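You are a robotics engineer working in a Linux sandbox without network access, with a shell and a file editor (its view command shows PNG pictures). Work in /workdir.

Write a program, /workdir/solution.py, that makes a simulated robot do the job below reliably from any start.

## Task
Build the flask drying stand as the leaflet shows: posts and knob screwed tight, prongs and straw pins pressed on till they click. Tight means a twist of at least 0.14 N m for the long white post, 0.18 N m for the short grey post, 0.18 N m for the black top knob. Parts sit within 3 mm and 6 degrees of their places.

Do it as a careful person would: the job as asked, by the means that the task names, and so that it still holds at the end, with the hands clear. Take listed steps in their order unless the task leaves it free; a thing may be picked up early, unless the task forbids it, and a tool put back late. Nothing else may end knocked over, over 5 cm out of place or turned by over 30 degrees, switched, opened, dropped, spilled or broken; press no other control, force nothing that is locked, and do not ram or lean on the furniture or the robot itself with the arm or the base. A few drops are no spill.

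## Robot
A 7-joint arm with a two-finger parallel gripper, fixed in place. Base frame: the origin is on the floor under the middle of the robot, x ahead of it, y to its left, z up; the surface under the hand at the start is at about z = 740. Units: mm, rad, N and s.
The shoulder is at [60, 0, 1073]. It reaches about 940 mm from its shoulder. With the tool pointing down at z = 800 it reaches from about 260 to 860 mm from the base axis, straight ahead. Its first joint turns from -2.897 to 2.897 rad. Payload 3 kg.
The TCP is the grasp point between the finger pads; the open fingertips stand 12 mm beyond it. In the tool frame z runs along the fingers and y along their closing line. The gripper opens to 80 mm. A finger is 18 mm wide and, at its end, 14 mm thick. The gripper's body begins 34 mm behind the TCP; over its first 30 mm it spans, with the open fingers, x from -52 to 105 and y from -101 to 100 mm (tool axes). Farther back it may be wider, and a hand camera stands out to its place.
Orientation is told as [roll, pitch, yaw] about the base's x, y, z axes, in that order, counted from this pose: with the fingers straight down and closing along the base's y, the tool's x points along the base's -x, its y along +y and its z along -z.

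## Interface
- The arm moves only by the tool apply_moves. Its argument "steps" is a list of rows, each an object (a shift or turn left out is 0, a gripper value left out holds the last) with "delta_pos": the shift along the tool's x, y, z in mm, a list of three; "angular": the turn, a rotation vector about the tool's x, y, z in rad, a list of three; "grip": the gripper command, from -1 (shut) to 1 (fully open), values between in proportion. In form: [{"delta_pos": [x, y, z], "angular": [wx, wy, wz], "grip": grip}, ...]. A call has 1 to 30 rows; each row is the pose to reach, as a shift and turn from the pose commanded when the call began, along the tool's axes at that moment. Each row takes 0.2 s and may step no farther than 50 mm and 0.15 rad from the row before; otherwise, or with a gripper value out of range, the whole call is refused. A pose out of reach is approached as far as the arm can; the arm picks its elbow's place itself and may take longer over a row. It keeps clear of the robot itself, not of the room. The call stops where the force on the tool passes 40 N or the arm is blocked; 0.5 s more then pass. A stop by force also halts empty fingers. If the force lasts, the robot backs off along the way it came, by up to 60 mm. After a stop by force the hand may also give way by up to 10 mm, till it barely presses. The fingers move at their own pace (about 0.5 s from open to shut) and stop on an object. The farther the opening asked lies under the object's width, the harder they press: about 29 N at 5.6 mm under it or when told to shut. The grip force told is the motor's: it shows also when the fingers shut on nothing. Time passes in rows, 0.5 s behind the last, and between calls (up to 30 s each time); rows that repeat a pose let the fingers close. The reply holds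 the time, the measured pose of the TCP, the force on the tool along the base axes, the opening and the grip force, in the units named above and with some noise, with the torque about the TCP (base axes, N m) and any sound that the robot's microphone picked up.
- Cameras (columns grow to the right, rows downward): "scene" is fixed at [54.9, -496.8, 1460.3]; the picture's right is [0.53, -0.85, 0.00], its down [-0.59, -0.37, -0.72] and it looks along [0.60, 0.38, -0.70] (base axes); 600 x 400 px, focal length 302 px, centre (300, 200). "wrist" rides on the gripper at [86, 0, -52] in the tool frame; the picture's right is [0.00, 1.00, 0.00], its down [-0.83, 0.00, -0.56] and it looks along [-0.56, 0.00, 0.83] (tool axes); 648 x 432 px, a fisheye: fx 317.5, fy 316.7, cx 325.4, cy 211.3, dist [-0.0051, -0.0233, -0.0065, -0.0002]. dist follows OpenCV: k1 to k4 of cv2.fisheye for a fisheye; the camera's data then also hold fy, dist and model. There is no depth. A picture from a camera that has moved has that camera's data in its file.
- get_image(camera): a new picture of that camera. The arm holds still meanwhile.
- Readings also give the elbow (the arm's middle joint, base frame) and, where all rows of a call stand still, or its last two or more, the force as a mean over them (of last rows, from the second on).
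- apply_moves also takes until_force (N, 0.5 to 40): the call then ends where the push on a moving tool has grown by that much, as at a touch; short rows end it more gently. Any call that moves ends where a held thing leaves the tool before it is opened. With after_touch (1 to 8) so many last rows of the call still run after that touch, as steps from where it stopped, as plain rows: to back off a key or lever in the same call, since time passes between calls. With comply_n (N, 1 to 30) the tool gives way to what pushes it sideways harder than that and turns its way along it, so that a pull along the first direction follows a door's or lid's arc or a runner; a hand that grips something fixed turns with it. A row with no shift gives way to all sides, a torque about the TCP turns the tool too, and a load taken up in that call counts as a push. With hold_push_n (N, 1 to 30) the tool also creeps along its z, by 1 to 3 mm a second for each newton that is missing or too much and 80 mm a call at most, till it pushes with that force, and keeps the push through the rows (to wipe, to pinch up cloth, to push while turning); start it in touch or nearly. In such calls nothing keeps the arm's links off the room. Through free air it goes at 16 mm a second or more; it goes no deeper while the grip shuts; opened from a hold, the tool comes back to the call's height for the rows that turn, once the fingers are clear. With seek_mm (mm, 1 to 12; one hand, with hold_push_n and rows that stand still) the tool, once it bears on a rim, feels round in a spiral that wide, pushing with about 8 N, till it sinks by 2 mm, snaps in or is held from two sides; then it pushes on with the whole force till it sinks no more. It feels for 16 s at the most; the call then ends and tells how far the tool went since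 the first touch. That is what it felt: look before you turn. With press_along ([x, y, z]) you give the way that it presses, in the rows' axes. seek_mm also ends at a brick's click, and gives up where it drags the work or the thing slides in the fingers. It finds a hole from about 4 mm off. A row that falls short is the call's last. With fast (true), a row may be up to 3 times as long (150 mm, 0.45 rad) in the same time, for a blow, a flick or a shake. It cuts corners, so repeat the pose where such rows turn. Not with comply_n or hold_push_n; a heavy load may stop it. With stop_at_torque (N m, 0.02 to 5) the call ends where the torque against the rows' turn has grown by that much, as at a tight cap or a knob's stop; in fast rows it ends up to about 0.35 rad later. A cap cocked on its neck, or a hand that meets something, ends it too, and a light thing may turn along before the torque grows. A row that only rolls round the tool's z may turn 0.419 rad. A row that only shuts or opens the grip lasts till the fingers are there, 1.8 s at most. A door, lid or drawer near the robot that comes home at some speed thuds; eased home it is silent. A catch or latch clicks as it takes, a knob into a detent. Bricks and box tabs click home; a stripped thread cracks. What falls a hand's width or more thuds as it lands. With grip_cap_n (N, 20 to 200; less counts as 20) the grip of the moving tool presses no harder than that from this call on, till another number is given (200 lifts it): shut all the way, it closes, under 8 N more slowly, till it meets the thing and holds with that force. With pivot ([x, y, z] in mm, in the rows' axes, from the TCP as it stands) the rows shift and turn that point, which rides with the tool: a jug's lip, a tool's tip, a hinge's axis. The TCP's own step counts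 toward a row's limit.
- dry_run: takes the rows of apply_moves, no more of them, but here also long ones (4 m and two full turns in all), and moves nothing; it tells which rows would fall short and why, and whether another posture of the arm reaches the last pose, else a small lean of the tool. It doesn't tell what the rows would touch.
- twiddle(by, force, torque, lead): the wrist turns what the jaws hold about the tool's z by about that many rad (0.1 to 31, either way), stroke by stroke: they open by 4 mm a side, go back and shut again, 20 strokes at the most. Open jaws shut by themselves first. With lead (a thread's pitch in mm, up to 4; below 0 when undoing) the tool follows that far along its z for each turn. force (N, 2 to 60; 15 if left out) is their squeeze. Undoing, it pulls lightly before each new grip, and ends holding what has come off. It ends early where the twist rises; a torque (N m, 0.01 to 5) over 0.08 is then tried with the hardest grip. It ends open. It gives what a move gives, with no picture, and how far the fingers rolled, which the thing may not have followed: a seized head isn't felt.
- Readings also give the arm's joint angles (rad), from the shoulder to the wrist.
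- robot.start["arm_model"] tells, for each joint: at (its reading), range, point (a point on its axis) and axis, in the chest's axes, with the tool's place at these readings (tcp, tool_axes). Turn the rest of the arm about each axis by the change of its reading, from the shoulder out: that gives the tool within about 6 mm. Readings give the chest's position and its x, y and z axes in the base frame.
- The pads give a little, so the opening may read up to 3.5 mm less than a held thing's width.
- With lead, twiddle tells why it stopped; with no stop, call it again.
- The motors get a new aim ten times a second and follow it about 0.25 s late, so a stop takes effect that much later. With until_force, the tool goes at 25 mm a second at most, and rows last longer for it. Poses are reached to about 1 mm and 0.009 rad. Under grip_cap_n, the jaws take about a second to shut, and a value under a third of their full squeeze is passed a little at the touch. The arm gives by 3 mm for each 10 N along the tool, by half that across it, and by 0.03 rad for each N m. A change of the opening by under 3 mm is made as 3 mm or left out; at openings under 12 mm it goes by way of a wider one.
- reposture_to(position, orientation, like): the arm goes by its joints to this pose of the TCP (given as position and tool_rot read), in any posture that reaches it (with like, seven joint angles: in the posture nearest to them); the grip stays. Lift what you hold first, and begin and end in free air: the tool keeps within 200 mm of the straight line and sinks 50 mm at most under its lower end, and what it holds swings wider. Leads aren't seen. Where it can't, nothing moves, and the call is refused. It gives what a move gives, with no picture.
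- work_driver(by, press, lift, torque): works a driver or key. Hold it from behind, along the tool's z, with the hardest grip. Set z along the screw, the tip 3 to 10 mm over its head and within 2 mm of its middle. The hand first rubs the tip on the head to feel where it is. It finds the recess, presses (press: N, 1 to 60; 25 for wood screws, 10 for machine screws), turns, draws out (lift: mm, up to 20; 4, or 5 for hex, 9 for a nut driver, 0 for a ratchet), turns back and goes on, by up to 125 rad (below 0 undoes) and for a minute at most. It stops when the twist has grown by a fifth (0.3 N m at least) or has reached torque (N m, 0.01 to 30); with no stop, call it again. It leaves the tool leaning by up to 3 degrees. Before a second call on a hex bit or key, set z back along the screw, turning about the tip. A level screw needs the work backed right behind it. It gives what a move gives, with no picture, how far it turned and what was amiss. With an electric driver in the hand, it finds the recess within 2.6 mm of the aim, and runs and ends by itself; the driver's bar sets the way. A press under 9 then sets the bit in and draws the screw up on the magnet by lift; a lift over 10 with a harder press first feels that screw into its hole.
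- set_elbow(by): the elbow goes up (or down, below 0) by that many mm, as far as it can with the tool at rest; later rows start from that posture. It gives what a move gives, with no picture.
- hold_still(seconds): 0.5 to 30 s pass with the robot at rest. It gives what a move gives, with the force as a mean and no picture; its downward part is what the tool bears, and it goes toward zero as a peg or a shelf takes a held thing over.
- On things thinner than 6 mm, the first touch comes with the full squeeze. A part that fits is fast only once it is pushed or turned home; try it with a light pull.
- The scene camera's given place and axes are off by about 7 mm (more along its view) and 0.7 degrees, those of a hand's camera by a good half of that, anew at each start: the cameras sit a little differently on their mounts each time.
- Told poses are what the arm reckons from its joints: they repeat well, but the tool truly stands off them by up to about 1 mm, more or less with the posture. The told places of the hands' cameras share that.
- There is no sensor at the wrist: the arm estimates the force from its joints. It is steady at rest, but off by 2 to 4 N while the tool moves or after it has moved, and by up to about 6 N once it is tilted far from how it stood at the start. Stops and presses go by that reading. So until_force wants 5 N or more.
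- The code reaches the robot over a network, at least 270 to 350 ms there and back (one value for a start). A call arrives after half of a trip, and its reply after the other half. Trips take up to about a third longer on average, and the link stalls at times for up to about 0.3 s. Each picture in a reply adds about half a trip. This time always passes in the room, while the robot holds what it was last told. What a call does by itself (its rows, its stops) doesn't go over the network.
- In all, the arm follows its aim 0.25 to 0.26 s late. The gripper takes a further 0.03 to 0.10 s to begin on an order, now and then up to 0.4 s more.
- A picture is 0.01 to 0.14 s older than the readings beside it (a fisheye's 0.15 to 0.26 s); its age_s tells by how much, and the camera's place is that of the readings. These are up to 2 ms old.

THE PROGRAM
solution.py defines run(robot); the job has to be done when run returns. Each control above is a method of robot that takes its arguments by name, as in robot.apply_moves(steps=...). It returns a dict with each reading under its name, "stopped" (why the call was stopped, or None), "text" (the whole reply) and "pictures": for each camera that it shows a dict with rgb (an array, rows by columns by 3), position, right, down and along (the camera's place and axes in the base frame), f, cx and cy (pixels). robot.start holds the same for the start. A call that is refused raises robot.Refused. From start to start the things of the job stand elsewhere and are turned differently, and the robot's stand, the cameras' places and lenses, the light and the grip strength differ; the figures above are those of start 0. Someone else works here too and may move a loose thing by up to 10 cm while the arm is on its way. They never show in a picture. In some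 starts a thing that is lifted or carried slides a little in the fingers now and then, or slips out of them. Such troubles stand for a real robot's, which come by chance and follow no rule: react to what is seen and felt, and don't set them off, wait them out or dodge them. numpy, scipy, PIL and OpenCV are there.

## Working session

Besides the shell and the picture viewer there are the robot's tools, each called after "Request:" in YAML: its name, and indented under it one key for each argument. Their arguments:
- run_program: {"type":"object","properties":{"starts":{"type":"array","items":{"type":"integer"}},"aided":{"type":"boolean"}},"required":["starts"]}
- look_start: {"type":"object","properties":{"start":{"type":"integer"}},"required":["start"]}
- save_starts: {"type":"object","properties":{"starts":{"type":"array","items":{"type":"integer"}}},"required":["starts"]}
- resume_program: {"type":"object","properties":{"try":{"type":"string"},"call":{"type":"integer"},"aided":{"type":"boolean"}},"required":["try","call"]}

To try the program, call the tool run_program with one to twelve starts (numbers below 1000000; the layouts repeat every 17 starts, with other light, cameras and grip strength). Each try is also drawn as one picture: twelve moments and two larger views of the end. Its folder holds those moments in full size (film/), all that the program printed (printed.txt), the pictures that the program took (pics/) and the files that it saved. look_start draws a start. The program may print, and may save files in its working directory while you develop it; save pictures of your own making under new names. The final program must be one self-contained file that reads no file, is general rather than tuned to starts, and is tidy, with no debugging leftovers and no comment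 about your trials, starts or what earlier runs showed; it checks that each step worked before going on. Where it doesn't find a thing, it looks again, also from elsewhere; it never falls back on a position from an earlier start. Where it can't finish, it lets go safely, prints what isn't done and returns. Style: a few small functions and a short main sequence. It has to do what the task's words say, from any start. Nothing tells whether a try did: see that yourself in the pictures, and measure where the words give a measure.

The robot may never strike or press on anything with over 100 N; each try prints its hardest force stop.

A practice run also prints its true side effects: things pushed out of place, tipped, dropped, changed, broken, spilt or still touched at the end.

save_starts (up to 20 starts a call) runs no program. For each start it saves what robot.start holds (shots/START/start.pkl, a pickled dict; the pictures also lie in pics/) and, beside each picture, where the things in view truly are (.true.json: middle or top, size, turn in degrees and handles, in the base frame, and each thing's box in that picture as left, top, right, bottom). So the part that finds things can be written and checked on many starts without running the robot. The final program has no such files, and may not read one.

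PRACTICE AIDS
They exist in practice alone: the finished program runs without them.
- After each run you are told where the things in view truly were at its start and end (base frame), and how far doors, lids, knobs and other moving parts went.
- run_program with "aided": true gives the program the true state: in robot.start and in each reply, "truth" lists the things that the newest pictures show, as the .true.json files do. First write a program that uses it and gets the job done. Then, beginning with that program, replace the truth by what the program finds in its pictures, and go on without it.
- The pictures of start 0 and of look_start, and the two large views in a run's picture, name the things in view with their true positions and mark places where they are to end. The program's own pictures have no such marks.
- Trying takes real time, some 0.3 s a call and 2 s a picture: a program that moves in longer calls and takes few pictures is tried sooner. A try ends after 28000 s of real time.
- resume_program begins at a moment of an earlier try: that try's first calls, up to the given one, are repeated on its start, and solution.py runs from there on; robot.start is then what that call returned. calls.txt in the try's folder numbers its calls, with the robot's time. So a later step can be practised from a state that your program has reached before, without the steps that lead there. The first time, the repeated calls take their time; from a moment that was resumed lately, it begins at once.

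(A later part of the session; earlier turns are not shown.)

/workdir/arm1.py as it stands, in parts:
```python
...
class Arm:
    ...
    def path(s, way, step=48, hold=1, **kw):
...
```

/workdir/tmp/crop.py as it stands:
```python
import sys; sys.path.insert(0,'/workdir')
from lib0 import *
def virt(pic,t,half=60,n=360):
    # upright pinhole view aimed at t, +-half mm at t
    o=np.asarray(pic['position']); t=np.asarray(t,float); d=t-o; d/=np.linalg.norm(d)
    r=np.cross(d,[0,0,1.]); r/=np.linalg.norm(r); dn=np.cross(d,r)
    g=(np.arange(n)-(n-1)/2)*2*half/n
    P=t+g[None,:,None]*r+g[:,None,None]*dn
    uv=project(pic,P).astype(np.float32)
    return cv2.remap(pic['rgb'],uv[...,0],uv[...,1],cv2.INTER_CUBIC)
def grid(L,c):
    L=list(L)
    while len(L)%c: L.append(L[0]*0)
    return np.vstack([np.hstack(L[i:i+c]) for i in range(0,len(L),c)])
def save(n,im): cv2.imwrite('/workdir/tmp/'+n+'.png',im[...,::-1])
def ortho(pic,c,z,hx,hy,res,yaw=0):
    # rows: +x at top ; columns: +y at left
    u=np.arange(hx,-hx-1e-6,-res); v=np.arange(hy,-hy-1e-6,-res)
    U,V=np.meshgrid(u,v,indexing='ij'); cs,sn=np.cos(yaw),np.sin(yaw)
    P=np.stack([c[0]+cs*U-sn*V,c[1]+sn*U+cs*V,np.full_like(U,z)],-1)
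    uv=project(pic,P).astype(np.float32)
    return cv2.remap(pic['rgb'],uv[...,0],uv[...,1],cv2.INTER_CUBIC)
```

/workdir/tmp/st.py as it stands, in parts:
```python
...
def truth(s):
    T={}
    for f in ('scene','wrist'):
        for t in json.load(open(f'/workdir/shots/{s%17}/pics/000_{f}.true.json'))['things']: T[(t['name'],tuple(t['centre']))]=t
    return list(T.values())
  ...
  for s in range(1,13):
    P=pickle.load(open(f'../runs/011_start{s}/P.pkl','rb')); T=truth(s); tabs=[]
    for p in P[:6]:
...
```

View /workdir/tmp/a.png

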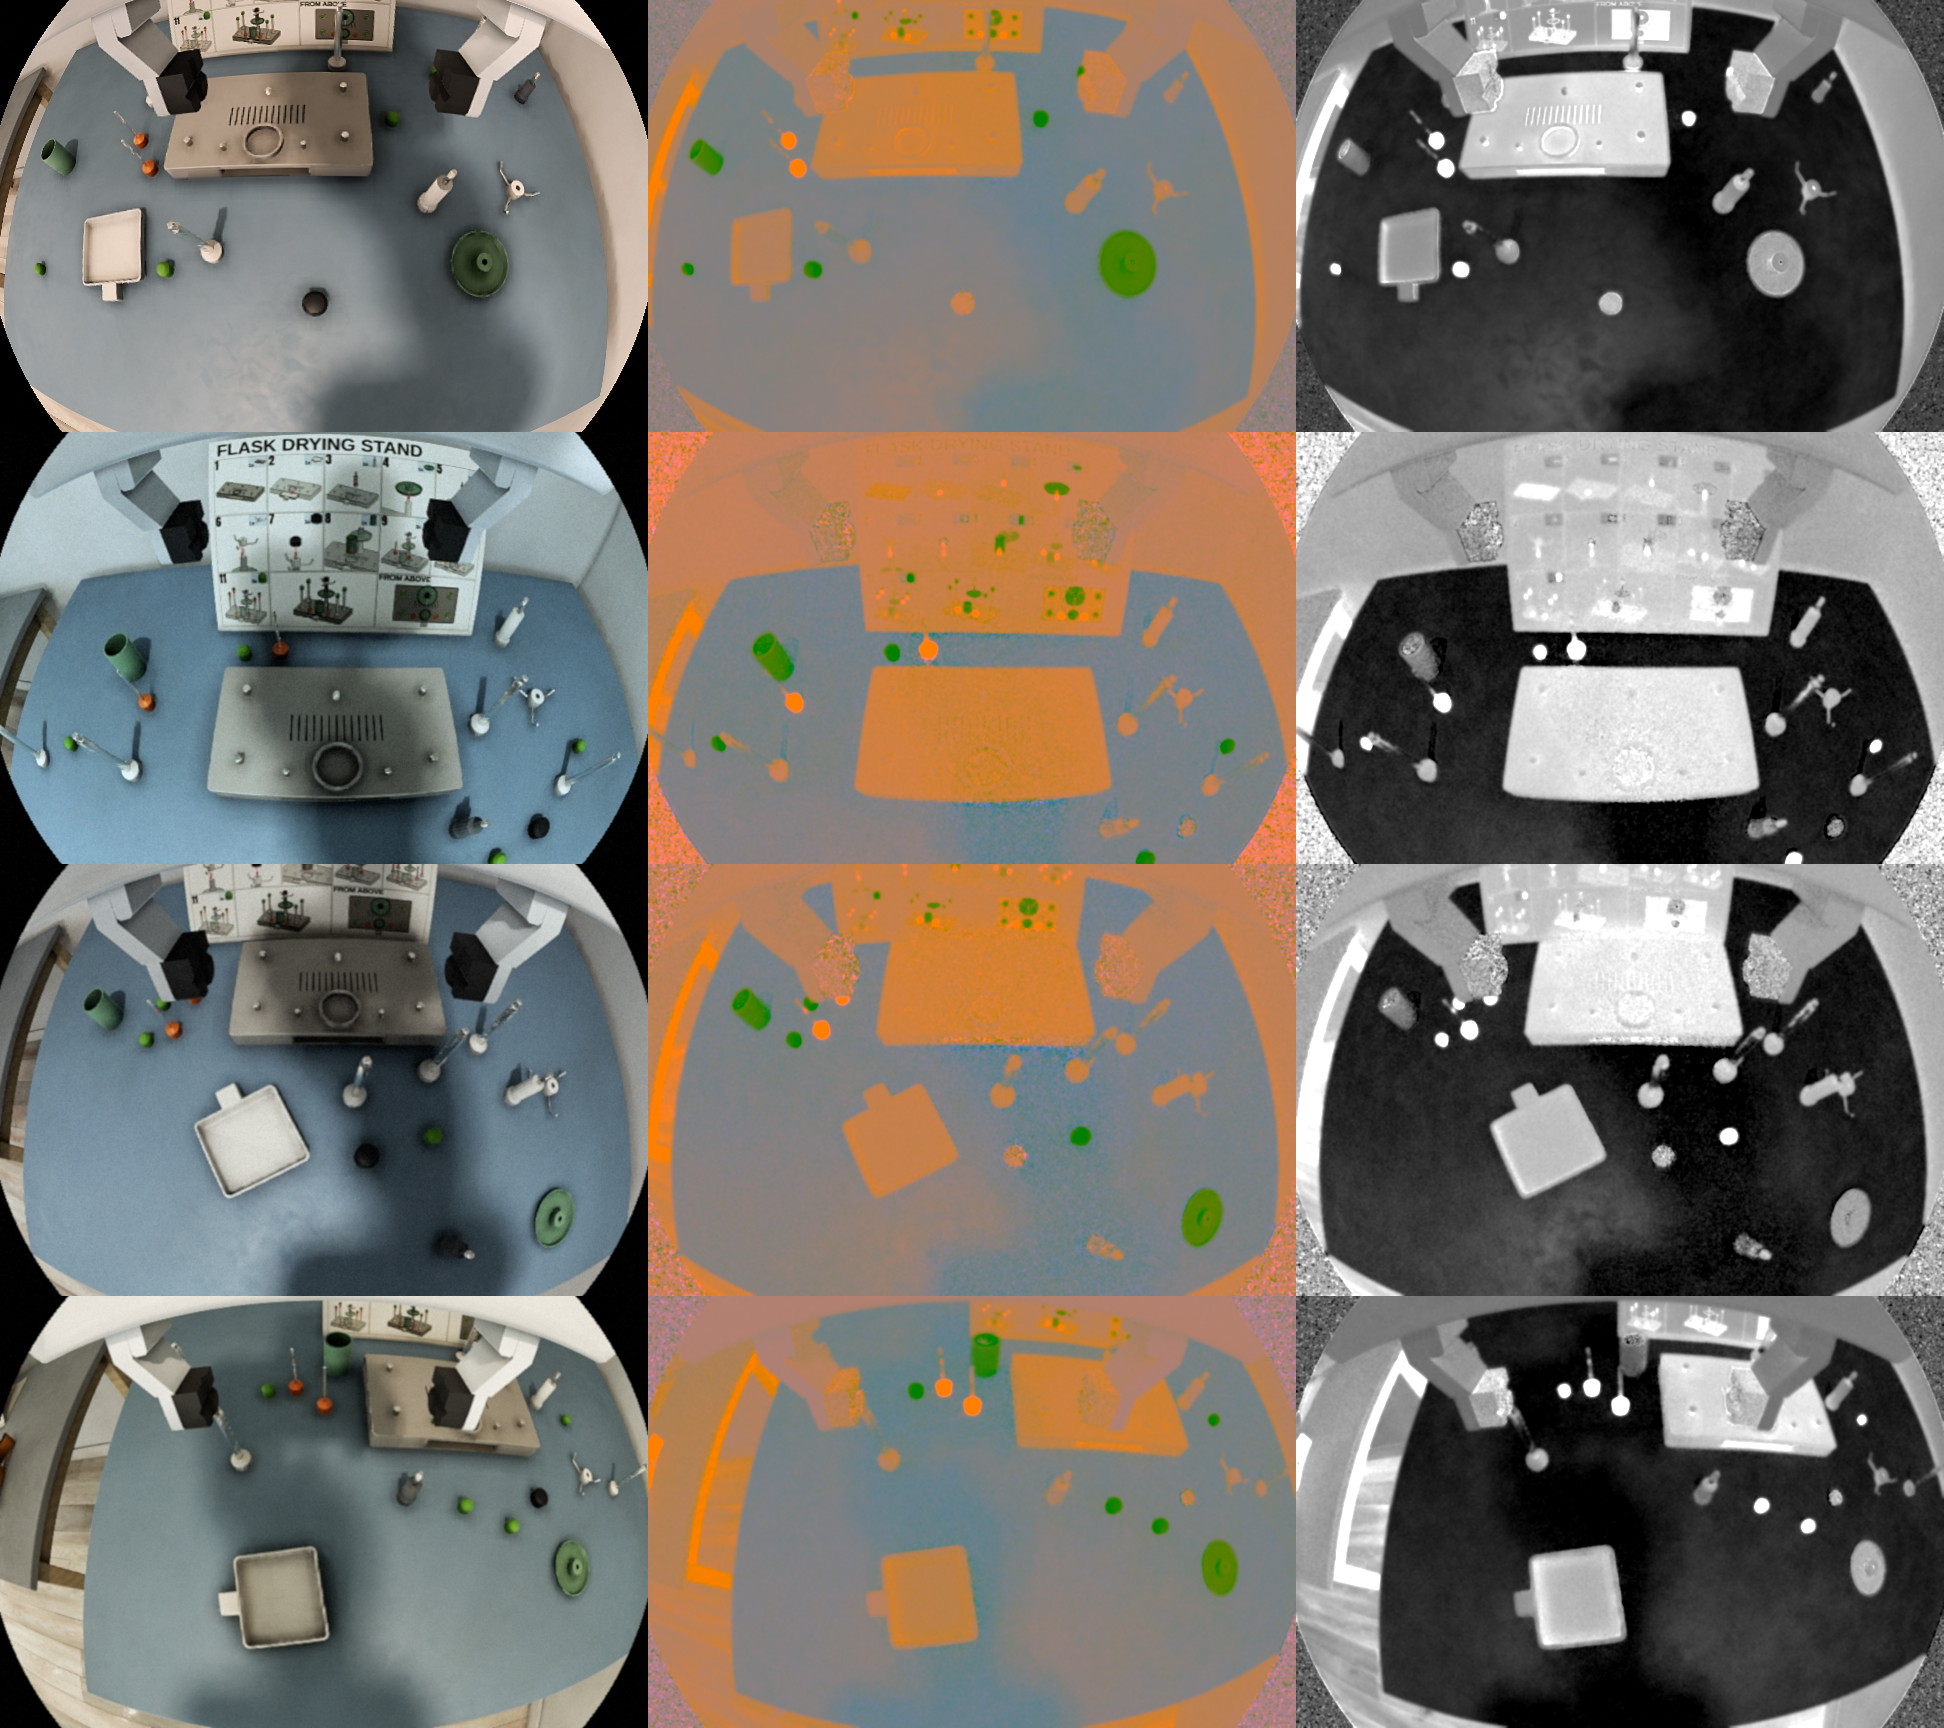

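```bash
cd /workdir/tmp; python3 - <<'E'
from st import *
H={'green prong tip':14,'brush cup':60,'green lid dish':17,'flask prong':118,'straw pin':85,'long white post':79,'short grey post':53,'white drip tray':17,'black top knob':15,'seal hanger':20.5}
for s in range(17):
    T=truth(s); out=[]
    for t in T:
        x,y=t['centre'][:2]; z=740+H[t['name']]; r=np.hypot(x-60,y)
        ts=np.radians(np.arange(0,61,5)); d=np.hypot(r-207*np.sin(ts)-88*np.cos(ts), z+207*np.cos(ts)-88*np.sin(ts)-1073)
        if d[0]>705: out.append(f"{t['name'].split()[-1]}({x:.0f},{y:.0f}) d0={d[0]:.0f} min={d.min():.0f} t={5*np.argmax(d<708) if d.min()<708 else -1}")
    tr=[t for t in T if 'tray' in t['name']][0]
    print(s,len(T),'tray',tr['centre'][:2],tr['yaw'],'; '.join(out))
d=pickle.load(open('../shots/0/start.pkl','rb')); print(d['arm_model']); print(d.keys())
allp=np.array([t['centre'][:2] for s in range(17) for t in truth(s)]); print(allp.min(0),allp.max(0))
E
```

```text
0 16 tray [501.0, 343.0] 53.0 tip(877,295) d0=789 min=701 t=35
1 16 tray [453.0, 302.0] 62.0 tip(806,-247) d0=707 min=623 t=0; prong(894,384) d0=830 min=718 t=-1; pin(801,307) d0=715 min=615 t=5; post(828,-354) d0=759 min=658 t=20
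2 16 tray [512.0, 319.0] -81.0 tip(851,-205) d0=738 min=652 t=10; cup(686,497) d0=714 min=620 t=5; prong(860,-26) d0=712 min=604 t=5; prong(804,308) d0=717 min=609 t=5; prong(897,-277) d0=794 min=683 t=30; post(829,-391) d0=778 min=682 t=25
3 16 tray [405.0, 295.0] -160.0 tip(851,114) d0=720 min=636 t=5; cup(823,305) d0=737 min=641 t=10; pin(856,59) d0=711 min=611 t=5; post(884,-311) d0=794 min=692 t=35
4 16 tray [512.0, 102.0] 118.0 
5 16 tray [432.0, 73.0] 102.0 tip(623,-614) d0=753 min=667 t=20; hanger(836,-423) d0=803 min=713 t=-1; prong(847,-178) d0=719 min=610 t=5; post(764,-520) d0=789 min=686 t=30
6 16 tray [557.0, 87.0] 35.0 prong(916,269) d0=809 min=698 t=40; prong(835,-373) d0=772 min=662 t=25; pin(846,150) d0=713 min=613 t=5; pin(851,237) d0=739 min=637 t=10
7 16 tray [409.0, 186.0] -19.0 cup(814,271) d0=716 min=622 t=5; prong(941,190) d0=813 min=702 t=45; prong(808,-438) d0=779 min=668 t=25
8 16 tray [432.0, 141.0] 68.0 hanger(812,-328) d0=740 min=653 t=15; prong(915,308) d0=821 min=709 t=-1; prong(843,336) d0=764 min=654 t=20
9 16 tray [503.0, -12.0] -76.0 tip(863,26) d0=724 min=640 t=10; tip(790,-401) d0=753 min=667 t=20; dish(722,-564) d0=789 min=701 t=35
10 16 tray [466.0, 69.0] -171.0 tip(787,-504) d0=804 min=716 t=-1; cup(856,-24) d0=711 min=617 t=5; hanger(656,-520) d0=711 min=626 t=5; prong(906,-275) d0=802 min=690 t=35; prong(640,-618) d0=760 min=650 t=20; post(817,-427) d0=783 min=681 t=30
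11 16 tray [479.0, 337.0] 104.0 tip(731,-414) d0=709 min=626 t=5; tip(846,-251) d0=746 min=660 t=15; prong(850,362) d0=781 min=670 t=25; prong(841,-353) d0=769 min=659 t=20; pin(853,81) d0=710 min=610 t=5; post(859,-31) d0=715 min=623 t=5
12 16 tray [406.0, 0.0] -9.0 tip(865,-248) d0=763 min=676 t=20; prong(849,272) d0=747 min=637 t=15
13 16 tray [357.0, 454.0] 133.0 prong(807,368) d0=745 min=635 t=15; pin(853,297) d0=760 min=657 t=20; post(854,6) d0=708 min=609 t=0; post(832,-382) d0=777 min=681 t=25
14 16 tray [486.0, 339.0] 179.0 prong(857,-126) d0=719 min=610 t=5; prong(872,-391) d0=813 min=702 t=45
15 16 tray [414.0, 188.0] 81.0 tip(782,400) d0=746 min=660 t=15; prong(830,377) d0=769 min=659 t=20; prong(836,288) d0=740 min=631 t=10
16 16 tray [455.0, 222.0] 115.0 tip(722,-433) d0=712 min=628 t=5; prong(853,-50) d0=707 min=598 t=0; post(846,-351) d0=774 min=673 t=25
{'at': [0.76934, -0.32149, 0.00052, 2.42932, 0.00017, 1.03411, 0.76917], 'range': [[-2.86234, 2.86234], [-1.72788, 1.72788], [-2.86234, 2.86234], [0.10472, 3.03687], [-2.86234, 2.86234], [-0.57596, 3.12414], [-3.64774, 2.07694]], 'point': [[60.0, 0.0, 0.0], [60.0, 0.0, 0.0], [-11.7, -69.5, 299.8], [44.5, -15.0, 325.9], [311.7, 244.1, 200.3], [311.7, 244.1, 200.3], [374.8, 305.3, 93.2]], 'axis': [[0.0, 0.0, 1.0], [-0.6957, 0.7183, 0.0], [-0.227, -0.2198, 0.9488], [-0.6961, 0.7179, -0.0002], [0.6169, 0.598, -0.5117], [-0.6961, 0.718, -0.0001], [-0.0003, -0.0004, -1.0]], 'slides': [False, False, False, False, False, False, False], 'tcp': [374.8, 305.2, -6.8], 'tool_axes': [[-1.0, -0.0008, 0.0003], [-0.0008, 1.0, -0.0004], [-0.0003, -0.0004, -1.0]]}
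dict_keys(['stopped', 'text', 'time', 'position', 'tool_rot', 'force', 'wrist_torque', 'grip_width', 'grasp_force', 'joint angles', 'elbow', 'chest position', 'chest axes', 'pictures', 'arm_model'])
[ 327. -618.] [941. 541.]
```

```bash
mkdir -p /workdir/src; cd /workdir/src; cat > a_shapes.py <<'E'
"""Builds the flask drying stand from its loose parts, guided by the wrist camera and by feel.

Lengths are in mm, angles in rad. A tool pose is (x, y, z, yaw, pitch); a frame is a 4 x 4 matrix.
"""
from dataclasses import dataclass, field
from itertools import product

import cv2
import numpy as np
from scipy import ndimage
from scipy.optimize import least_squares
from scipy.spatial.transform import Rotation

TABLE = 740.0
SHOULDER = np.array([60.0, 0.0, 1073.0])
FINGERS_DOWN = np.diag([-1.0, 1.0, -1.0, 1.0])


class Trouble(Exception):
    """Something did not go as planned."""


# ---------------------------------------------------------------- frames

def frame(x=0.0, y=0.0, z=0.0, yaw=0.0, pitch=0.0, roll=0.0):
    result = np.eye(4)
    result[:3, :3] = Rotation.from_euler("xyz", [roll, pitch, yaw]).as_matrix()
    result[:3, 3] = x, y, z
    return result


def tool_frame(pose):
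    return frame(*pose) @ FINGERS_DOWN


def apply(matrix, points):
    return np.asarray(points) @ matrix[:3, :3].T + matrix[:3, 3]


def heading(matrix):
    return np.arctan2(matrix[1, 0], matrix[0, 0])


def wrap(angle, period=2 * np.pi):
    return (angle + period / 2) % period - period / 2


def grid(*axes):
    return np.stack(np.meshgrid(*axes, indexing="ij"), -1).reshape(-1, len(axes)).astype(float)


# ---------------------------------------------------------------- shapes, as convex pieces

def lathe(*profile):
    """A piece turned about z from (radius, height) pairs."""
    turn = np.linspace(0, 2 * np.pi, 32, endpoint=False)
    return np.vstack([np.c_[r * np.cos(turn), r * np.sin(turn), np.full(32, z)] for r, z in profile])


def slab(xs, ys, zs, rounding=0.0):
    corners = grid((xs[0] + rounding, xs[1] - rounding), (ys[0] + rounding, ys[1] - rounding), zs)
    return (corners[:, None] + lathe((rounding, 0))[::2]).reshape(-1, 3) if rounding else corners


def wire(start, end, radius):
    ball = np.array([d for d in product((-1, 0, 1), repeat=3) if any(d)])
    ball = radius * ball / np.linalg.norm(ball, axis=1)[:, None]
    return np.vstack([ball + start, ball + end])


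def thrice(piece):
    return [apply(frame(yaw=k * 2 * np.pi / 3), piece) for k in range(3)]


@dataclass(eq=False)
class Kind:
    name: str
    colour: str
    body: list                                    # pieces whose outline shows well
    chrome: list = field(default_factory=list)    # pieces that mirror their surroundings
    marks: list = field(default_factory=list)     # flat dark patches
    period: float = 0.0                           # turn after which it looks the same; 0 if round
    grip: tuple = (0.0, 0.0, 0.0)                 # where the fingers take it
    width: float = 0.0                            # its thickness there
    count: int = 1


BASE = Kind("base", "light", [slab((-85, 85), (-150, 150), (0, 37), 8)], period=2 * np.pi,
            marks=[slab((-17, 17), (y - 1.1, y + 1.1), (38,)) for y in range(-54, 55, 9)])
LEAFLET = Kind("leaflet", "light", [np.vstack([grid((0, 130), (-195, 195), (0,)), grid((130,), (-195, 195), (280,))])],
               period=2 * np.pi)
TRAY = Kind("drip tray", "light", [slab((-55, 55), (-61, 61), (0, 17), 6), slab((-80, -54), (-15, 15), (0, 20), 1)],
            period=2 * np.pi, grip=(-68, 0, 17), width=30)
LONG_POST = Kind("long white post", "light", [lathe((14, 0), (14, 14)), lathe((11, 14), (11, 78))],
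                 [lathe((4, 78), (4, 110))], grip=(0, 0, 79), width=22)
DISH = Kind("lid dish", "green", [lathe((45, 0), (48, 10)), lathe((13, 0), (13, 20))], marks=[lathe((4.4, 20))],
            grip=(0, 0, 17), width=26)
GREY_POST = Kind("short grey post", "dark", [lathe((14, 0), (14, 14)), lathe((11, 14), (11, 52))],
                 [lathe((4, 52), (4, 84))], grip=(0, 0, 53), width=22)
HANGER = Kind("seal hanger", "light", [lathe((13, 0), (13, 20))] + thrice(wire((-13, 0, 4), (-45, 0, 4), 2.2))
              + thrice(wire((-45, 0, 4), (-47, 0, 18), 2.2)), marks=[lathe((4.4, 20))], period=2 * np.pi / 3,
              grip=(0, 0, 20.5), width=26)
KNOB = Kind("top knob", "dark", [lathe((16, 0), (16, 18), (12, 22))], grip=(0, 0, 15), width=32)
CUP = Kind("brush cup", "green", [lathe((22, 0), (23, 72))], grip=(0, 0, 60), width=46)
PIN = Kind("straw pin", "orange", [lathe((11.5, 0), (11.5, 16), (3, 20))], [lathe((2, 20), (2, 100))],
           grip=(0, 0, 85), width=4, count=2)
PRONG = Kind("flask prong", "light", [lathe((15, 0), (15, 12), (7, 18))],
             [lathe((6, 18), (6, 127)), lathe((4, 127), (4, 139))], grip=(0, 0, 118), width=12, count=4)
TIP = Kind("prong tip", "lime", [lathe((9, 0), (10.5, 4), (10.5, 14), (8, 21), (3, 24))], grip=(0, 0, 14), width=21, count=4)
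PARTS = (TRAY, LONG_POST, DISH, GREY_POST, HANGER, KNOB, CUP, PIN, PRONG, TIP)

# Each colour against the table, as log red/green, log blue/green and log brightness.
COLOURS = {"light": (0.18, -0.13, 0.4), "dark": (0.12, -0.09, -0.4), "green": (-0.1, -0.34, 0.0),
           "lime": (-0.25, -1.0, 0.0), "orange": (0.7, -0.65, 0.0)}


@dataclass(eq=False)
class Thing:
    kind: Kind
    frame: np.ndarray

    @property
    def at(self):
        return self.frame[:3, 3]

    def pieces(self):
        return [apply(self.frame, piece) for piece in self.kind.body + self.kind.chrome]

E
cat > b_vision.py <<'E'

# ---------------------------------------------------------------- seeing

class View:
    """One picture of the wrist camera, with the pixels that are free to look through."""

    def __init__(self, picture, tool, opening, mount):
        red, green, blue = cv2.split(np.log(cv2.GaussianBlur(picture["rgb"].astype(np.float32), (0, 0), 0.7) + 12))
        self.colour = cv2.merge([red - green, blue - green, green])
        self.centre = np.array([picture["cx"], picture["cy"]])
        self.focal = np.array([picture["f"], picture["fy"]])
        self.dist = np.r_[np.asarray(picture["dist"])[::-1], 1]
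        self.told = np.eye(4)
        self.told[:3, :3] = Rotation.from_matrix(np.c_[picture["right"], picture["down"], picture["along"]]).as_matrix()
        self.told[:3, 3] = picture["position"]
        self.tool = tool
        self.set_mount(mount)
        rows, columns = np.indices(green.shape)
        self.free = (np.hypot(columns - self.centre[0], rows - self.centre[1]) < self.focal[0]).astype(np.uint8)
        self.free[[0, 1, -2, -1]] = 0
        for side in (-1, 1):
            finger = np.vstack([grid((-10, 10), (-0.5, 15), (13,)), grid((-14, 14), (-0.5, 45), (-15, -45))])
            self.hide([apply(tool, (finger + [0, opening / 2, 0]) * [1, side, 1])])

    def set_mount(self, mount):
        self.inverse = np.linalg.inv(self.told @ frame(*mount))

    def project(self, points):
        local = apply(self.inverse, points)
        radius = np.hypot(local[..., 0], local[..., 1]) + 1e-9
        angle = np.minimum(np.arctan2(radius, local[..., 2]), 1.3)
        scale = angle * np.polyval(self.dist, angle ** 2) / radius
        return self.centre + self.focal * local[..., :2] * scale[..., None]

    def read(self, image, pixels):
        flat = pixels.reshape(-1, pixels.shape[-2], 2).astype(np.float32)
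        return cv2.remap(image, flat, None, cv2.INTER_LINEAR).reshape(pixels.shape[:-1] + image.shape[2:])

    def flatten(self, points):
        local = apply(self.inverse, points)
        return local[:, :2] / np.maximum(local[:, 2:], 1.0)

    def rim(self, piece, spacing):
        """Points all round the silhouette of a convex piece, so many pixels apart, and the way along it."""
        corners = piece[cv2.convexHull(self.flatten(piece).astype(np.float32), returnPoints=False).ravel()]
        corners = np.vstack([corners, corners[:1]])
        run = np.r_[0, np.cumsum(np.linalg.norm(np.diff(self.project(corners), axis=0), axis=1) + 1e-9)]
        stops = np.linspace(0, run[-1], max(8, int(run[-1] / spacing)) * 2 + 1)[1::2]
        side = np.searchsorted(run, stops) - 1
        along = corners[side + 1] - corners[side]
        return corners[side] + along * ((stops - run[side]) / np.diff(run)[side])[:, None], along

    def covers(self, piece, points):
        hull = cv2.convexHull(self.flatten(piece).astype(np.float32))[:, 0]
        edge = np.roll(hull, -1, 0) - hull
        offset = self.flatten(points)[:, None] - hull
        inward = (edge[:, 0] * offset[..., 1] - edge[:, 1] * offset[..., 0]) / (np.hypot(*edge.T) + 1e-12)
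        return inward.min(1) > -0.003

    def hide(self, pieces):
        for piece in pieces:
            polygon = np.round(self.project(self.rim(piece, 3)[0])).astype(np.int32)
            cv2.fillPoly(self.free, [polygon], 0)

    def outline(self, thing, spacing=3):
        """The visible edge points of a thing, their outward normals in the picture, and which belong to marks."""
        pieces = thing.pieces()
        marks = [apply(thing.frame, mark) for mark in thing.kind.marks]
        found = []
        for piece in pieces[:len(thing.kind.body)] + marks:
            points, along = self.rim(piece, spacing)
            is_mark = any(piece is mark for mark in marks)
            others = [] if is_mark else [other for other in pieces if other is not piece]
            keep = ~np.any([self.covers(other, points) for other in others] + [np.zeros(len(points))], 0)
            found.append(np.c_[points, along, np.full(len(points), is_mark)][keep])
        points, along, is_mark = np.hsplit(np.vstack(found), [3, 6])
        pixels = self.project(points)
        normals = (self.project(points + 1e-3 * along) - pixels)[:, ::-1] * [1, -1]
        normals /= np.linalg.norm(normals, axis=1)[:, None] + 1e-12
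        keep = self.read(self.free, np.stack([pixels + 2 * normals, pixels - 2 * normals])).all(0)
        return points[keep], normals[keep], is_mark[keep, 0] > 0

    def step(self, pixels, normals, gap):
        """The change of colour from just outside an edge to just inside it."""
        return self.read(self.colour, pixels - gap * normals) - self.read(self.colour, pixels + gap * normals)


def strength(step, is_mark):
    """How plainly a change of colour shows an edge; marks must be darker inside."""
    return np.where(is_mark, -step[..., 2], np.linalg.norm(step * [4, 4, 1], axis=-1))


def edges_near(view, thing, reach):
    """For each outline point, the best edge within so many pixels: (points, normals, pixels, weights)."""
    points, normals, is_mark = view.outline(thing)
    if not len(points):
        return points, normals, normals, np.zeros(0)
    offsets = np.arange(-reach, reach + 0.1, 0.25)
    pixels = view.project(points)
    power = strength(view.step(pixels + offsets[:, None, None] * normals, normals, 0.8), is_mark)
    best = np.argmax(power * np.exp(-0.3 * (offsets[:, None] / reach) ** 2), 0)
    weights = np.clip(power[best, np.arange(len(best))] / 0.3, 0, 1) * (np.abs(offsets[best]) < reach)
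    return points, normals, pixels + offsets[best, None] * normals, weights


def misses(view, edges, motion):
    points, normals, pixels, weights = edges
    return ((view.project(apply(motion, points)) - pixels) * normals).sum(1) * weights
E
cat > ../tmp/dv.py <<'E'
import sys,pickle,json,glob,importlib,os
sys.path.insert(0,'/workdir/tmp')
src=''.join(open(f).read() for f in sorted(glob.glob('/workdir/src/[a-y]_*.py')))
exec(compile(src,'all','exec'))
from crop import save, grid as tile
from st import truth
np.set_printoptions(precision=2,suppress=True,linewidth=200)
def tool_of(p):
    A=np.c_[p['right'],p['down'],p['along']]; C=np.array([[0,1,0],[-0.8290,0,-0.5592],[-0.5592,0,0.8290]]).T
    T=np.eye(4); T[:3,:3]=Rotation.from_matrix(A@C.T).as_matrix(); T[:3,3]=np.array(p['position'])-T[:3,:3]@[86,0,-52]; return T
def mkview(p,mount=np.zeros(6),w=80):
    v=View(p,tool_of(p),w,mount); v.rgb=p['rgb']; return v
def loadpic(f):
    j=json.load(open(f.replace('.png','.json'))); j['rgb']=cv2.imread(f)[...,::-1].copy(); return j
def zoom(v,things,n=420,half=None,edges=False):
    P=np.vstack(things[0].pieces()[:len(things[0].kind.body)]); uv=v.project(P); c=(uv.min(0)+uv.max(0))/2; half=half or (uv.max(0)-uv.min(0)).max()/2*1.25+4
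    s=n/2/half; M=np.array([[-s,0,n/2+s*c[0]],[0,-s,n/2+s*c[1]]])
    im=cv2.warpAffine(v.rgb,M,(n,n),flags=cv2.INTER_CUBIC)
    for t in things:
        p,nn,m=v.outline(t,half/25)
        for q in v.project(p): cv2.circle(im,tuple(np.round((M@[*q,1])*16).astype(int)),18,(255,0,0),-1,cv2.LINE_AA,4)
    return im
def overlay(v,things):
    im=v.rgb.copy(); im[v.free==0]//=2
    for t in things:
        for q in v.project(v.outline(t)[0]): 
            x,y=np.round(q).astype(int)
            if 0<=x<648 and 0<=y<432: im[y,x]=(255,0,0)
    return im[::-1,::-1].copy()
E
cd ../tmp; cat ../runs/013_start0/pics/010_wrist.json; python3 - <<'E'
from dv import *
c=np.load('cal0.npy'); m=np.r_[c[6:9],c[11],c[10],c[9]]; print(c)
P=pickle.load(open('../runs/005_start0/P.pkl','rb'))
B=Thing(BASE,frame(723.5,-20.2,740))
L=[overlay(mkview(P[i],m),[B]) for i in (0,1,2,5)]
L+=[overlay(mkview(loadpic('../runs/013_start0/pics/%03d_wrist.png'%i),m,w),[B]) for i,w in ((10,21),(61,25))]
save('a',tile(L,3))
E
```

```text
{"position": [677.9, -20.3, 924.1], "right": [0.0022, 1.0, -0.004], "down": [0.827, 0.0003, 0.5621], "along": [0.5621, -0.0046, -0.827], "f": 317.5, "cx": 325.4, "cy": 211.3, "fy": 316.7, "dist": [-0.0051, -0.0233, -0.0065, -0.0002], "model": "fisheye", "age_s": 0.235}[723.5  -20.19 777.99  -0.    33.58   8.97  -3.38  -2.63   6.48  -0.     0.     0.  ]
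```

View /workdir/tmp/a.png

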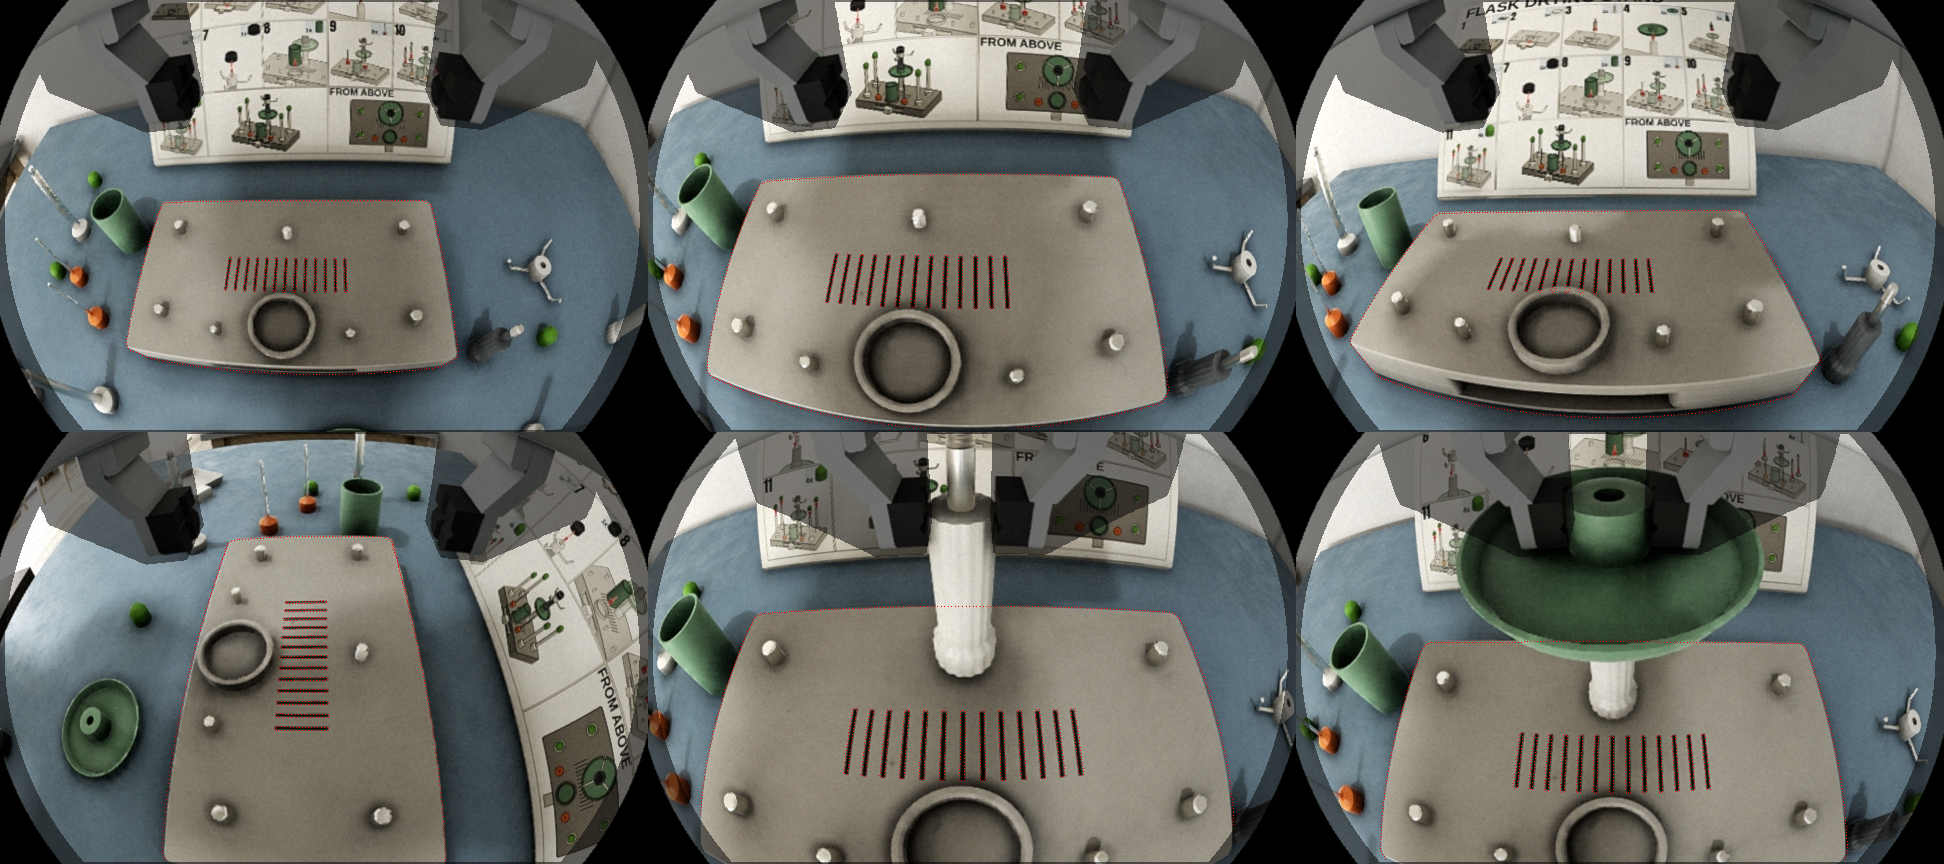

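```bash
cd /workdir/src; python3 - <<'E'
s=open('a_shapes.py').read()
s=s.replace('''def frame(x=0.0, y=0.0, z=0.0, yaw=0.0, pitch=0.0, roll=0.0):
    result = np.eye(4)
    result[:3, :3] = Rotation.from_euler("xyz", [roll, pitch, yaw]).as_matrix()
    result[:3, 3] = x, y, z
    return result
''','''def frames(rows):
    """One frame for each row of (x, y, z, yaw, pitch, roll)."""
    result = np.tile(np.eye(4), (len(rows), 1, 1))
    result[:, :3, :3] = Rotation.from_euler("ZYX", rows[:, 3:]).as_matrix()
    result[:, :3, 3] = rows[:, :3]
    return result


def frame(x=0.0, y=0.0, z=0.0, yaw=0.0, pitch=0.0, roll=0.0):
    return frames(np.array([[x, y, z, yaw, pitch, roll]], float))[0]
''')
s=s.replace('''    return np.asarray(points) @ matrix[:3, :3].T + matrix[:3, 3]
''','''    """Moves points by a frame, or by each of a stack of frames."""
    shift = matrix[:3, 3] if matrix.ndim == 2 else matrix[:, None, :3, 3]
    return np.asarray(points) @ matrix[..., :3, :3].swapaxes(-1, -2) + shift
''')
open('a_shapes.py','w').write(s)
s=open('b_vision.py').read()
s=s.replace('''        for side in (-1, 1):
            finger = np.vstack([grid((-10, 10), (-0.5, 15), (13,)), grid((-14, 14), (-0.5, 45), (-15, -45))])
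            self.hide([apply(tool, (finger + [0, opening / 2, 0]) * [1, side, 1])])
''','''        pad = grid((-10, 10), (0, 15), (13, -10))
        knuckle = np.vstack([grid((-11, 11), (7, 17), (0,)), grid((-15, 15), (10, 45), (-28, -45))])
        self.hide(apply(tool, (piece + [0, opening / 2, 0]) * [1, side, 1]) for piece in (pad, knuckle) for side in (-1, 1))
''')
s=s[:s.index('def strength')]+'''def any_edge(step, is_mark):
    """How plainly a change of colour shows an edge; marks must be darker inside."""
    return np.where(is_mark, -step[..., 2], np.linalg.norm(step * [4, 4, 1], axis=-1))


def table_edge(step, is_mark):
    """The same against the table, which is bluer than everything on it."""
    return np.where(is_mark, -step[..., 2], 2.5 * (step[..., 0] - step[..., 1]))


def scores(thing, views, motions, cue, slack):
    """For each motion of the thing, the share of its outline that lies within slack (mm) of an edge."""
    found = []
    for view in views:
        gap = max(1.5, slack * view.focal[0] / np.linalg.norm(apply(view.inverse, thing.at)))
        points, normals, is_mark = view.outline(thing, max(3, gap))
        if len(points):
            found.append(np.tanh(cue(view.step(view.project(apply(motions, points)), normals, gap), is_mark) / 0.3))
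    return np.hstack(found + [np.zeros((len(motions), 4))]).mean(1)


def quality(thing, views, cue=table_edge):
    return scores(thing, views, np.eye(4)[None], cue, 0)[0]


def search(thing, views, spans, pivot=None, cue=table_edge):
    """Moves the thing to its best match within spans (x, y, z, yaw, pitch, roll) about the pivot frame."""
    spans = np.array(spans, float)
    while spans[:3].max() > 2:
        about = frame(*thing.at) if pivot is None else pivot
        motions = about @ frames(grid(*[np.linspace(-s, s, 9) if s else [0] for s in spans])) @ np.linalg.inv(about)
        thing.frame = motions[np.argmax(scores(thing, views, motions, cue, spans[:3].max() / 6))] @ thing.frame
        spans /= 3


def edges_near(view, thing, reach):
    """For each outline point, the best edge within so many pixels: (points, normals, pixels, weights)."""
    points, normals, is_mark = view.outline(thing, 2)
    if not len(points):
        return points, normals, normals, np.zeros(0)
    offsets = np.arange(-reach, reach + 0.1, 0.25)
    pixels = view.project(points)
    power = any_edge(view.step(pixels + offsets[:, None, None] * normals, normals, 0.8), is_mark)
    best = np.argmax(power * np.exp(-0.3 * (offsets[:, None] / reach) ** 2), 0)
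    weights = np.clip(power[best, np.arange(len(best))] / 0.3, 0, 1) * (np.abs(offsets[best]) < reach)
    return points, normals, pixels + offsets[best, None] * normals, weights


def misses(view, edges, motion):
    points, normals, pixels, weights = edges
    return ((view.project(apply(motion, points)) - pixels) * normals).sum(1) * weights


def solve(residuals, scale):
    """Robust least squares, with a weak pull toward zero; scale is each unknown's likely size."""
    scale = np.array(scale, float)
    return scale * least_squares(lambda q: np.r_[residuals(q * scale), 0.3 * q], 0 * scale, loss="soft_l1", f_scale=0.4).x


def refine(thing, views, spans, pivot=None):
    """Fits the outline to the nearest edges to a fraction of a pixel."""
    for reach in (3, 2):
        about = frame(*thing.at) if pivot is None else pivot
        edges = [edges_near(view, thing, reach) for view in views]

        def motion(shift):
            return about @ frame(*shift) @ np.linalg.inv(about)

        best = solve(lambda shift: np.hstack([misses(v, e, motion(shift)) for v, e in zip(views, edges)]), spans)
        thing.frame = motion(best) @ thing.frame


def on_table(kind, span):
    """Spans for a thing that can only slide and turn on the table."""
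    size = np.abs(np.vstack(kind.body)[:, :2]).max()
    return span, span, 0, min(0.4, span / size) if kind.period else 0, 0, 0


def locate(thing, views, span):
    search(thing, views, on_table(thing.kind, span))
    refine(thing, views, on_table(thing.kind, 3))
    return quality(thing, views)


def calibrate(base, views):
    """Finds how the camera truly sits on its mount from views of the base, and corrects the base."""
    alone = [Thing(BASE, base.frame) for _ in views]
    for view, thing in zip(views, alone):
        search(thing, [view], (12, 12, 12, 0, 0, 0))
        refine(thing, [view], (3, 3, 3, 0.02, 0.02, 0.02))
    for _ in range(2):
        edges = [edges_near(view, thing, 2) for view, thing in zip(views, alone)]

        def residuals(unknown):
            for view in views:
                view.set_mount(unknown[:6])
            moved = base.frame @ frame(*unknown[6:])
            return np.hstack([misses(v, e, moved @ np.linalg.inv(t.frame)) for v, e, t in zip(views, edges, alone)])

        best = solve(residuals, (4, 4, 4, 0.01, 0.01, 0.01, 4, 4, 0, 0.02))
        residuals(best)
        base.frame = base.frame @ frame(*best[6:])
        alone = [Thing(BASE, base.frame) for _ in views]
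    return best[:6]


class TableMap:
    """The colours that the views agree on in a plane just above the table."""

    xs, ys = np.arange(240, 1040, 3.0), np.arange(-740, 740, 3.0)

    def __init__(self, views, height):
        points = grid(self.xs, self.ys, [TABLE + height]).reshape(len(self.xs), -1, 3)
        total = seen = 0
        for view in views:
            pixels = view.project(points)
            free = view.read(view.free, pixels) > 0
            colour = view.read(view.colour, pixels)
            total = total + free[..., None] * (colour - np.median(colour[free], 0))
            seen = seen + free
        self.warmth = (total[..., 0] - total[..., 1]) / np.maximum(seen, 1)

    def spots(self, radius):
        """Places where a patch of about this radius is less blue than its surroundings, the plainest first."""
        inner, outer = (cv2.GaussianBlur(self.warmth, (0, 0), radius * k / 3) for k in (0.45, 1.2))
        lift = inner - outer
        i, j = np.nonzero((lift == ndimage.maximum_filter(lift, int(radius / 2) | 1)) & (lift > 0.025))
        return [(self.xs[i[k]], self.ys[j[k]]) for k in np.argsort(-lift[i, j])]


def colour_of(thing, views):
    steps = [view.step(view.project(p[~m]), n[~m], 2.5) for view in views for p, n, m in [view.outline(thing)] if (~m).any()]
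    step = np.median(np.vstack(steps), 0) if steps else np.zeros(3)
    return min(COLOURS, key=lambda name: np.linalg.norm((step - COLOURS[name]) * [1, 1, 0.15]))
'''
open('b_vision.py','w').write(s)
E
cd ../tmp; cat > t1.py <<'E'
from dv import *
import time
P=pickle.load(open('../runs/005_start0/P.pkl','rb'))
V=[mkview(p) for p in P[:9]]
B=Thing(BASE,frame(700,0,740)); t=time.time(); print(locate(B,V,60),B.at,time.time()-t)
m=calibrate(B,V); print(m*[1,1,1,1000,1000,1000],B.at,heading(B.frame),time.time()-t,quality(B,V)); np.save('m0.npy',m)
for v in V:
    b=Thing(BASE,B.frame); locate(b,[v],4); e=edges_near(v,B,2); r=misses(v,e,np.eye(4)); mk=v.outline(B,2)[2]; print(b.at-B.at,r[mk].mean().round(2),r[mk].std().round(2),r[~mk].mean().round(2),r[~mk].std().round(2))
for s in range(1,13):
    P=pickle.load(open(f'../runs/011_start{s}/P.pkl','rb')); V=[mkview(p) for p in P]; t=time.time()
    sp=TableMap(V,38).spots(85); C=[Thing(BASE,frame(*p,740)) for p in sp if p[0]<850 and abs(p[1])<350][:4]
    for c in C: search(c,V[6:],on_table(BASE,60))
    q=[quality(c,V[6:]) for c in C]; B=C[np.argmax(q)]
    m=calibrate(B,V[6:]+V[4:5]); print(s,np.round(q,2),m*[1,1,1,1000,1000,1000],B.at,np.degrees(heading(B.frame)).round(2),round(time.time()-t,1),round(quality(B,V),2)); np.save(f'm{s}.npy',np.r_[m,B.at[:2],heading(B.frame)])
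E
python3 t1.py
```

```text
0.37447461877668187 [723.63  -8.27 740.  ] 2.7926626205444336
[-2.77 -1.73  6.32 -2.5   2.37  2.53] [724.25 -20.21 740.  ] 0.002632697314807656 6.26893424987793 0.9541501766264833
[-0.43 -0.21  0.  ] 0.01 0.4 -0.16 0.29
[-0.16  0.01  0.  ] 0.39 0.42 0.01 0.23
[1.31 0.08 0.  ] 0.26 0.33 0.44 0.82
[-0.17  0.23  0.  ] 0.32 0.43 -0.18 0.39
[ 0.07 -0.32  0.  ] 0.16 0.52 0.05 0.21
[ 0.14 -0.05  0.  ] 0.07 0.32 -0.24 0.31
[-0.13 -0.11  0.  ] 0.36 0.39 -0.12 0.19
[-0.11 -0.09  0.  ] 0.34 0.39 -0.15 0.21
[0.3  0.17 0.  ] 0.54 0.38 -0.16 0.39
1 [0.73 0.42 0.06 0.56] [-1.82  1.71 -0.29  8.22  6.74  6.17] [724.58  80.58 740.  ] 0.32 2.5 0.78
2 [0.34 0.29 0.18 0.11] [-1.67 -4.55  2.18 -9.61  1.58  2.9 ] [723.76  80.54 740.  ] 0.2 2.7 0.75
3 [0.63 0.36 0.62 0.06] [-2.63 -0.88 -3.02 -1.29 -0.03  0.61] [725.23 -19.06 740.  ] -0.07 3.0 0.78
4 [0.04 0.23 0.4  0.28] [ -4.45   2.21   3.49 -41.33  18.64  14.69] [721.48 -34.22 740.  ] 2.7 2.3 0.45
5 [0.05 0.28 0.63 0.3 ] [-3.53  1.22  3.66  2.22 -4.97 -4.9 ] [ 725.38 -119.7   740.  ] -0.16 2.8 0.71
6 [0.65 0.17 0.08 0.63] [-11.51   3.73   4.27  -3.14   0.5  -10.04] [200.7   -1.28 740.  ] -1.24 1.0 0.23
7 [0.29 0.1  0.5  0.43] [-5.16  6.9   4.3  13.97 -1.25  4.69] [ 728.1 -143.9  740. ] -0.59 3.0 0.45
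8 [0.31 0.54 0.04 0.41] [ 0.57  0.49 -1.05 -7.77 -5.49  8.84] [724.65  79.36 740.  ] -0.01 2.6 0.62
9 [0.31 0.5  0.09 0.5 ] [-0.28  2.52  4.4  10.44 -2.92  0.56] [ 725.22 -119.66  740.  ] -0.72 3.1 0.79
10 [0.68 0.7  0.51 0.06] [  0.94  -1.71   1.79   0.46  -2.59 -22.42] [195.25 -44.01 740.  ] -3.24 1.9 0.51
11 [0.31 0.37 0.32 0.17] [  1.9    1.32   2.48  -1.46   9.99 -16.34] [ 145.82 -152.8   740.  ] -0.87 2.7 0.61
12 [0.44 0.1  0.58 0.37] [ 0.34 -1.17  0.65  7.13 -0.83 -1.77] [ 149.86 -179.74  740.  ] 0.43 2.0 0.51
```

```bash
cd /workdir/tmp; cat >> dv.py <<'E'
from scipy.spatial import cKDTree
def measure(v,t,reach=2.5):
    p,n,px,w=edges_near(v,t,reach); k=w>0.5; return px[k],n[k]
def icp(v,t,obs):
    px,n0=obs
    if not len(px): return np.zeros(0)
    p,n,m=v.outline(t,1); uv=v.project(p); d,i=cKDTree(np.c_[uv,3*n]).query(np.c_[px,3*n0]); return np.clip(((uv[i]-px)*n[i]).sum(1),-4,4)
E
cat > t2.py <<'E'
from dv import *
from dataclasses import replace
P=pickle.load(open('../runs/005_start0/P.pkl','rb')); m0=np.load('m0.npy')
V=[mkview(p,m0) for p in P[:9]]
def mk(q):
    hx,hy,rr,zt,s0,s1,sw,zs,pitch=q
    return replace(BASE,body=[slab((-hx,hx),(-hy,hy),(0,zt),rr)],marks=[slab((s0,s1),(k*pitch-sw,k*pitch+sw),(zs,)) for k in range(-6,7)])
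x=np.r_[85,150,8,37,-18,16,1.1,38,9, 724.7,-20.2,0,m0]
def setup(x):
    for v in V: v.set_mount(x[12:])
    return Thing(mk(x[:9]),frame(x[9],x[10],740,x[11]))
for it in range(2):
    t=setup(x); O=[measure(v,t,2) for v in V]
    def f(x):
        t=setup(x); return np.hstack([icp(v,t,o) for v,o in zip(V,O)])
    sc=np.r_[[1]*8,.1,1,1,.005,1,1,1,.005,.005,.005]
    s=least_squares(lambda q:f(x+(q-1)*sc),np.ones(18),loss='soft_l1',f_scale=0.4,diff_step=0.05,max_nfev=8); x=x+(s.x-1)*sc
    print(x[:12],x[12:]*[1,1,1,1000,1000,1000],np.median(abs(s.fun)))
np.save('m0.npy',x[12:])
E
time python3 t2.py
```

```text
[ 85.07 149.88   6.65  37.28 -17.68  15.73   0.88  37.8    9.   724.37 -20.21   0.  ] [-2.97 -2.04  6.08 -1.89  2.89  1.14] 0.20746946952828643
[ 85.12 149.93   6.51  37.33 -17.57  15.7    0.84  37.8    9.   724.3  -20.19   0.  ] [-2.99 -2.05  5.95 -1.66  2.88  1.01] 0.2122854946797795
real	0m12.629s
user	0m13.782s
sys	0m0.186s
```

```bash
cd /workdir/tmp; python3 - <<'E'
s=open('../src/a_shapes.py').read()
s=s.replace('(0, 37), 8)]','(0, 37.3), 6.5)]').replace('slab((-17, 17), (y - 1.1, y + 1.1), (38,))','slab((-17.6, 15.7), (y - 0.9, y + 0.9), (37.9,))')
open('../src/a_shapes.py','w').write(s)
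E
cat > t3.py <<'E'
from dv import *
P=pickle.load(open('../runs/005_start0/P.pkl','rb')); m0=np.load('m0.npy')
V=[mkview(p,m0) for p in P]
y=np.radians(48); y2=np.radians(53)
S=[(TRAY,(501-12.5*np.sin(y2),343+12.5*np.cos(y2),y2+np.pi/2),[9,10,11]),(PIN,(671,197,0),[12,13,14]),(CUP,(781,181,0),[15,16,17]),(PRONG,(578,171,0),[18,19,20]),(DISH,(539,-73,0),[21,22,23]),(KNOB,(365.3,-123.1,0),[24,25,26]),(GREY_POST,(650,-209,0),[27,28,29]),(HANGER,(741.6-12*np.sin(y),-319+12*np.cos(y),y+np.pi/2),[30,31,32]),(LONG_POST,(624,-439,0),[33,34,35]),(TIP,(649,-299,0),[30,31,32])]
if __name__=='__main__':
  L=[]
  for k,p,I in S:
    t=Thing(k,frame(p[0],p[1],740,p[2])); q=locate(t,[V[i] for i in I],5); print(k.name,round(q,2),t.at[:2]-p[:2],np.degrees(wrap(heading(t.frame)-p[2])).round(1),colour_of(t,[V[i] for i in I]),end=' | ')
    for i in I:
        u=Thing(k,t.frame); locate(u,[V[i]],5); print(u.at[:2]-t.at[:2],end='')
    print()
    L+=[zoom(V[i],[t],320) for i in I]
  save('a',tile(L,6))
E
python3 t3.py
```

```text
drip tray 0.72 [-0.61 -1.14] -0.1 light | [-0.74  1.06][4.09 0.7 ][ 0.87 -1.69]
straw pin 0.96 [-1.09 -0.31] 0.0 orange | [-0.32 -0.17][0.84 0.41][ 0.27 -0.76]
brush cup 0.63 [-0.99  0.16] 0.0 green | [-0.19 -0.14][-0.85 -0.12][0.32 0.64]
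flask prong 0.86 [-0.52 -0.77] 0.0 light | [-0.48  0.13][ 0.46 -0.01][ 0.04 -0.05]
lid dish 0.88 [-0.62 -0.88] 0.0 green | [-0.35  0.06][0.61 0.31][0.13 0.11]
top knob 0.54 [-0.94 -0.11] 0.0 dark | [-0.28 -0.13][0.4  0.38][ 0.2 -1.3]
short grey post 0.7 [-0.46 -0.78] 0.0 dark | [-0.48 -0.37][0.31 0.2 ][ 0.36 -0.69]
seal hanger 0.85 [-0.48  0.2 ] 0.2 light | [0.08 0.32][-1.26 -0.94][-0.   -0.11]
long white post 0.92 [-0.29 -0.75] 0.0 light | [-0.15  0.17][ 0.13 -0.13][0.03 0.06]
prong tip 0.96 [-0.3  -0.28] 0.0 lime | [-0.36  0.52][-0.14 -0.35][ 0.29 -0.43]
```

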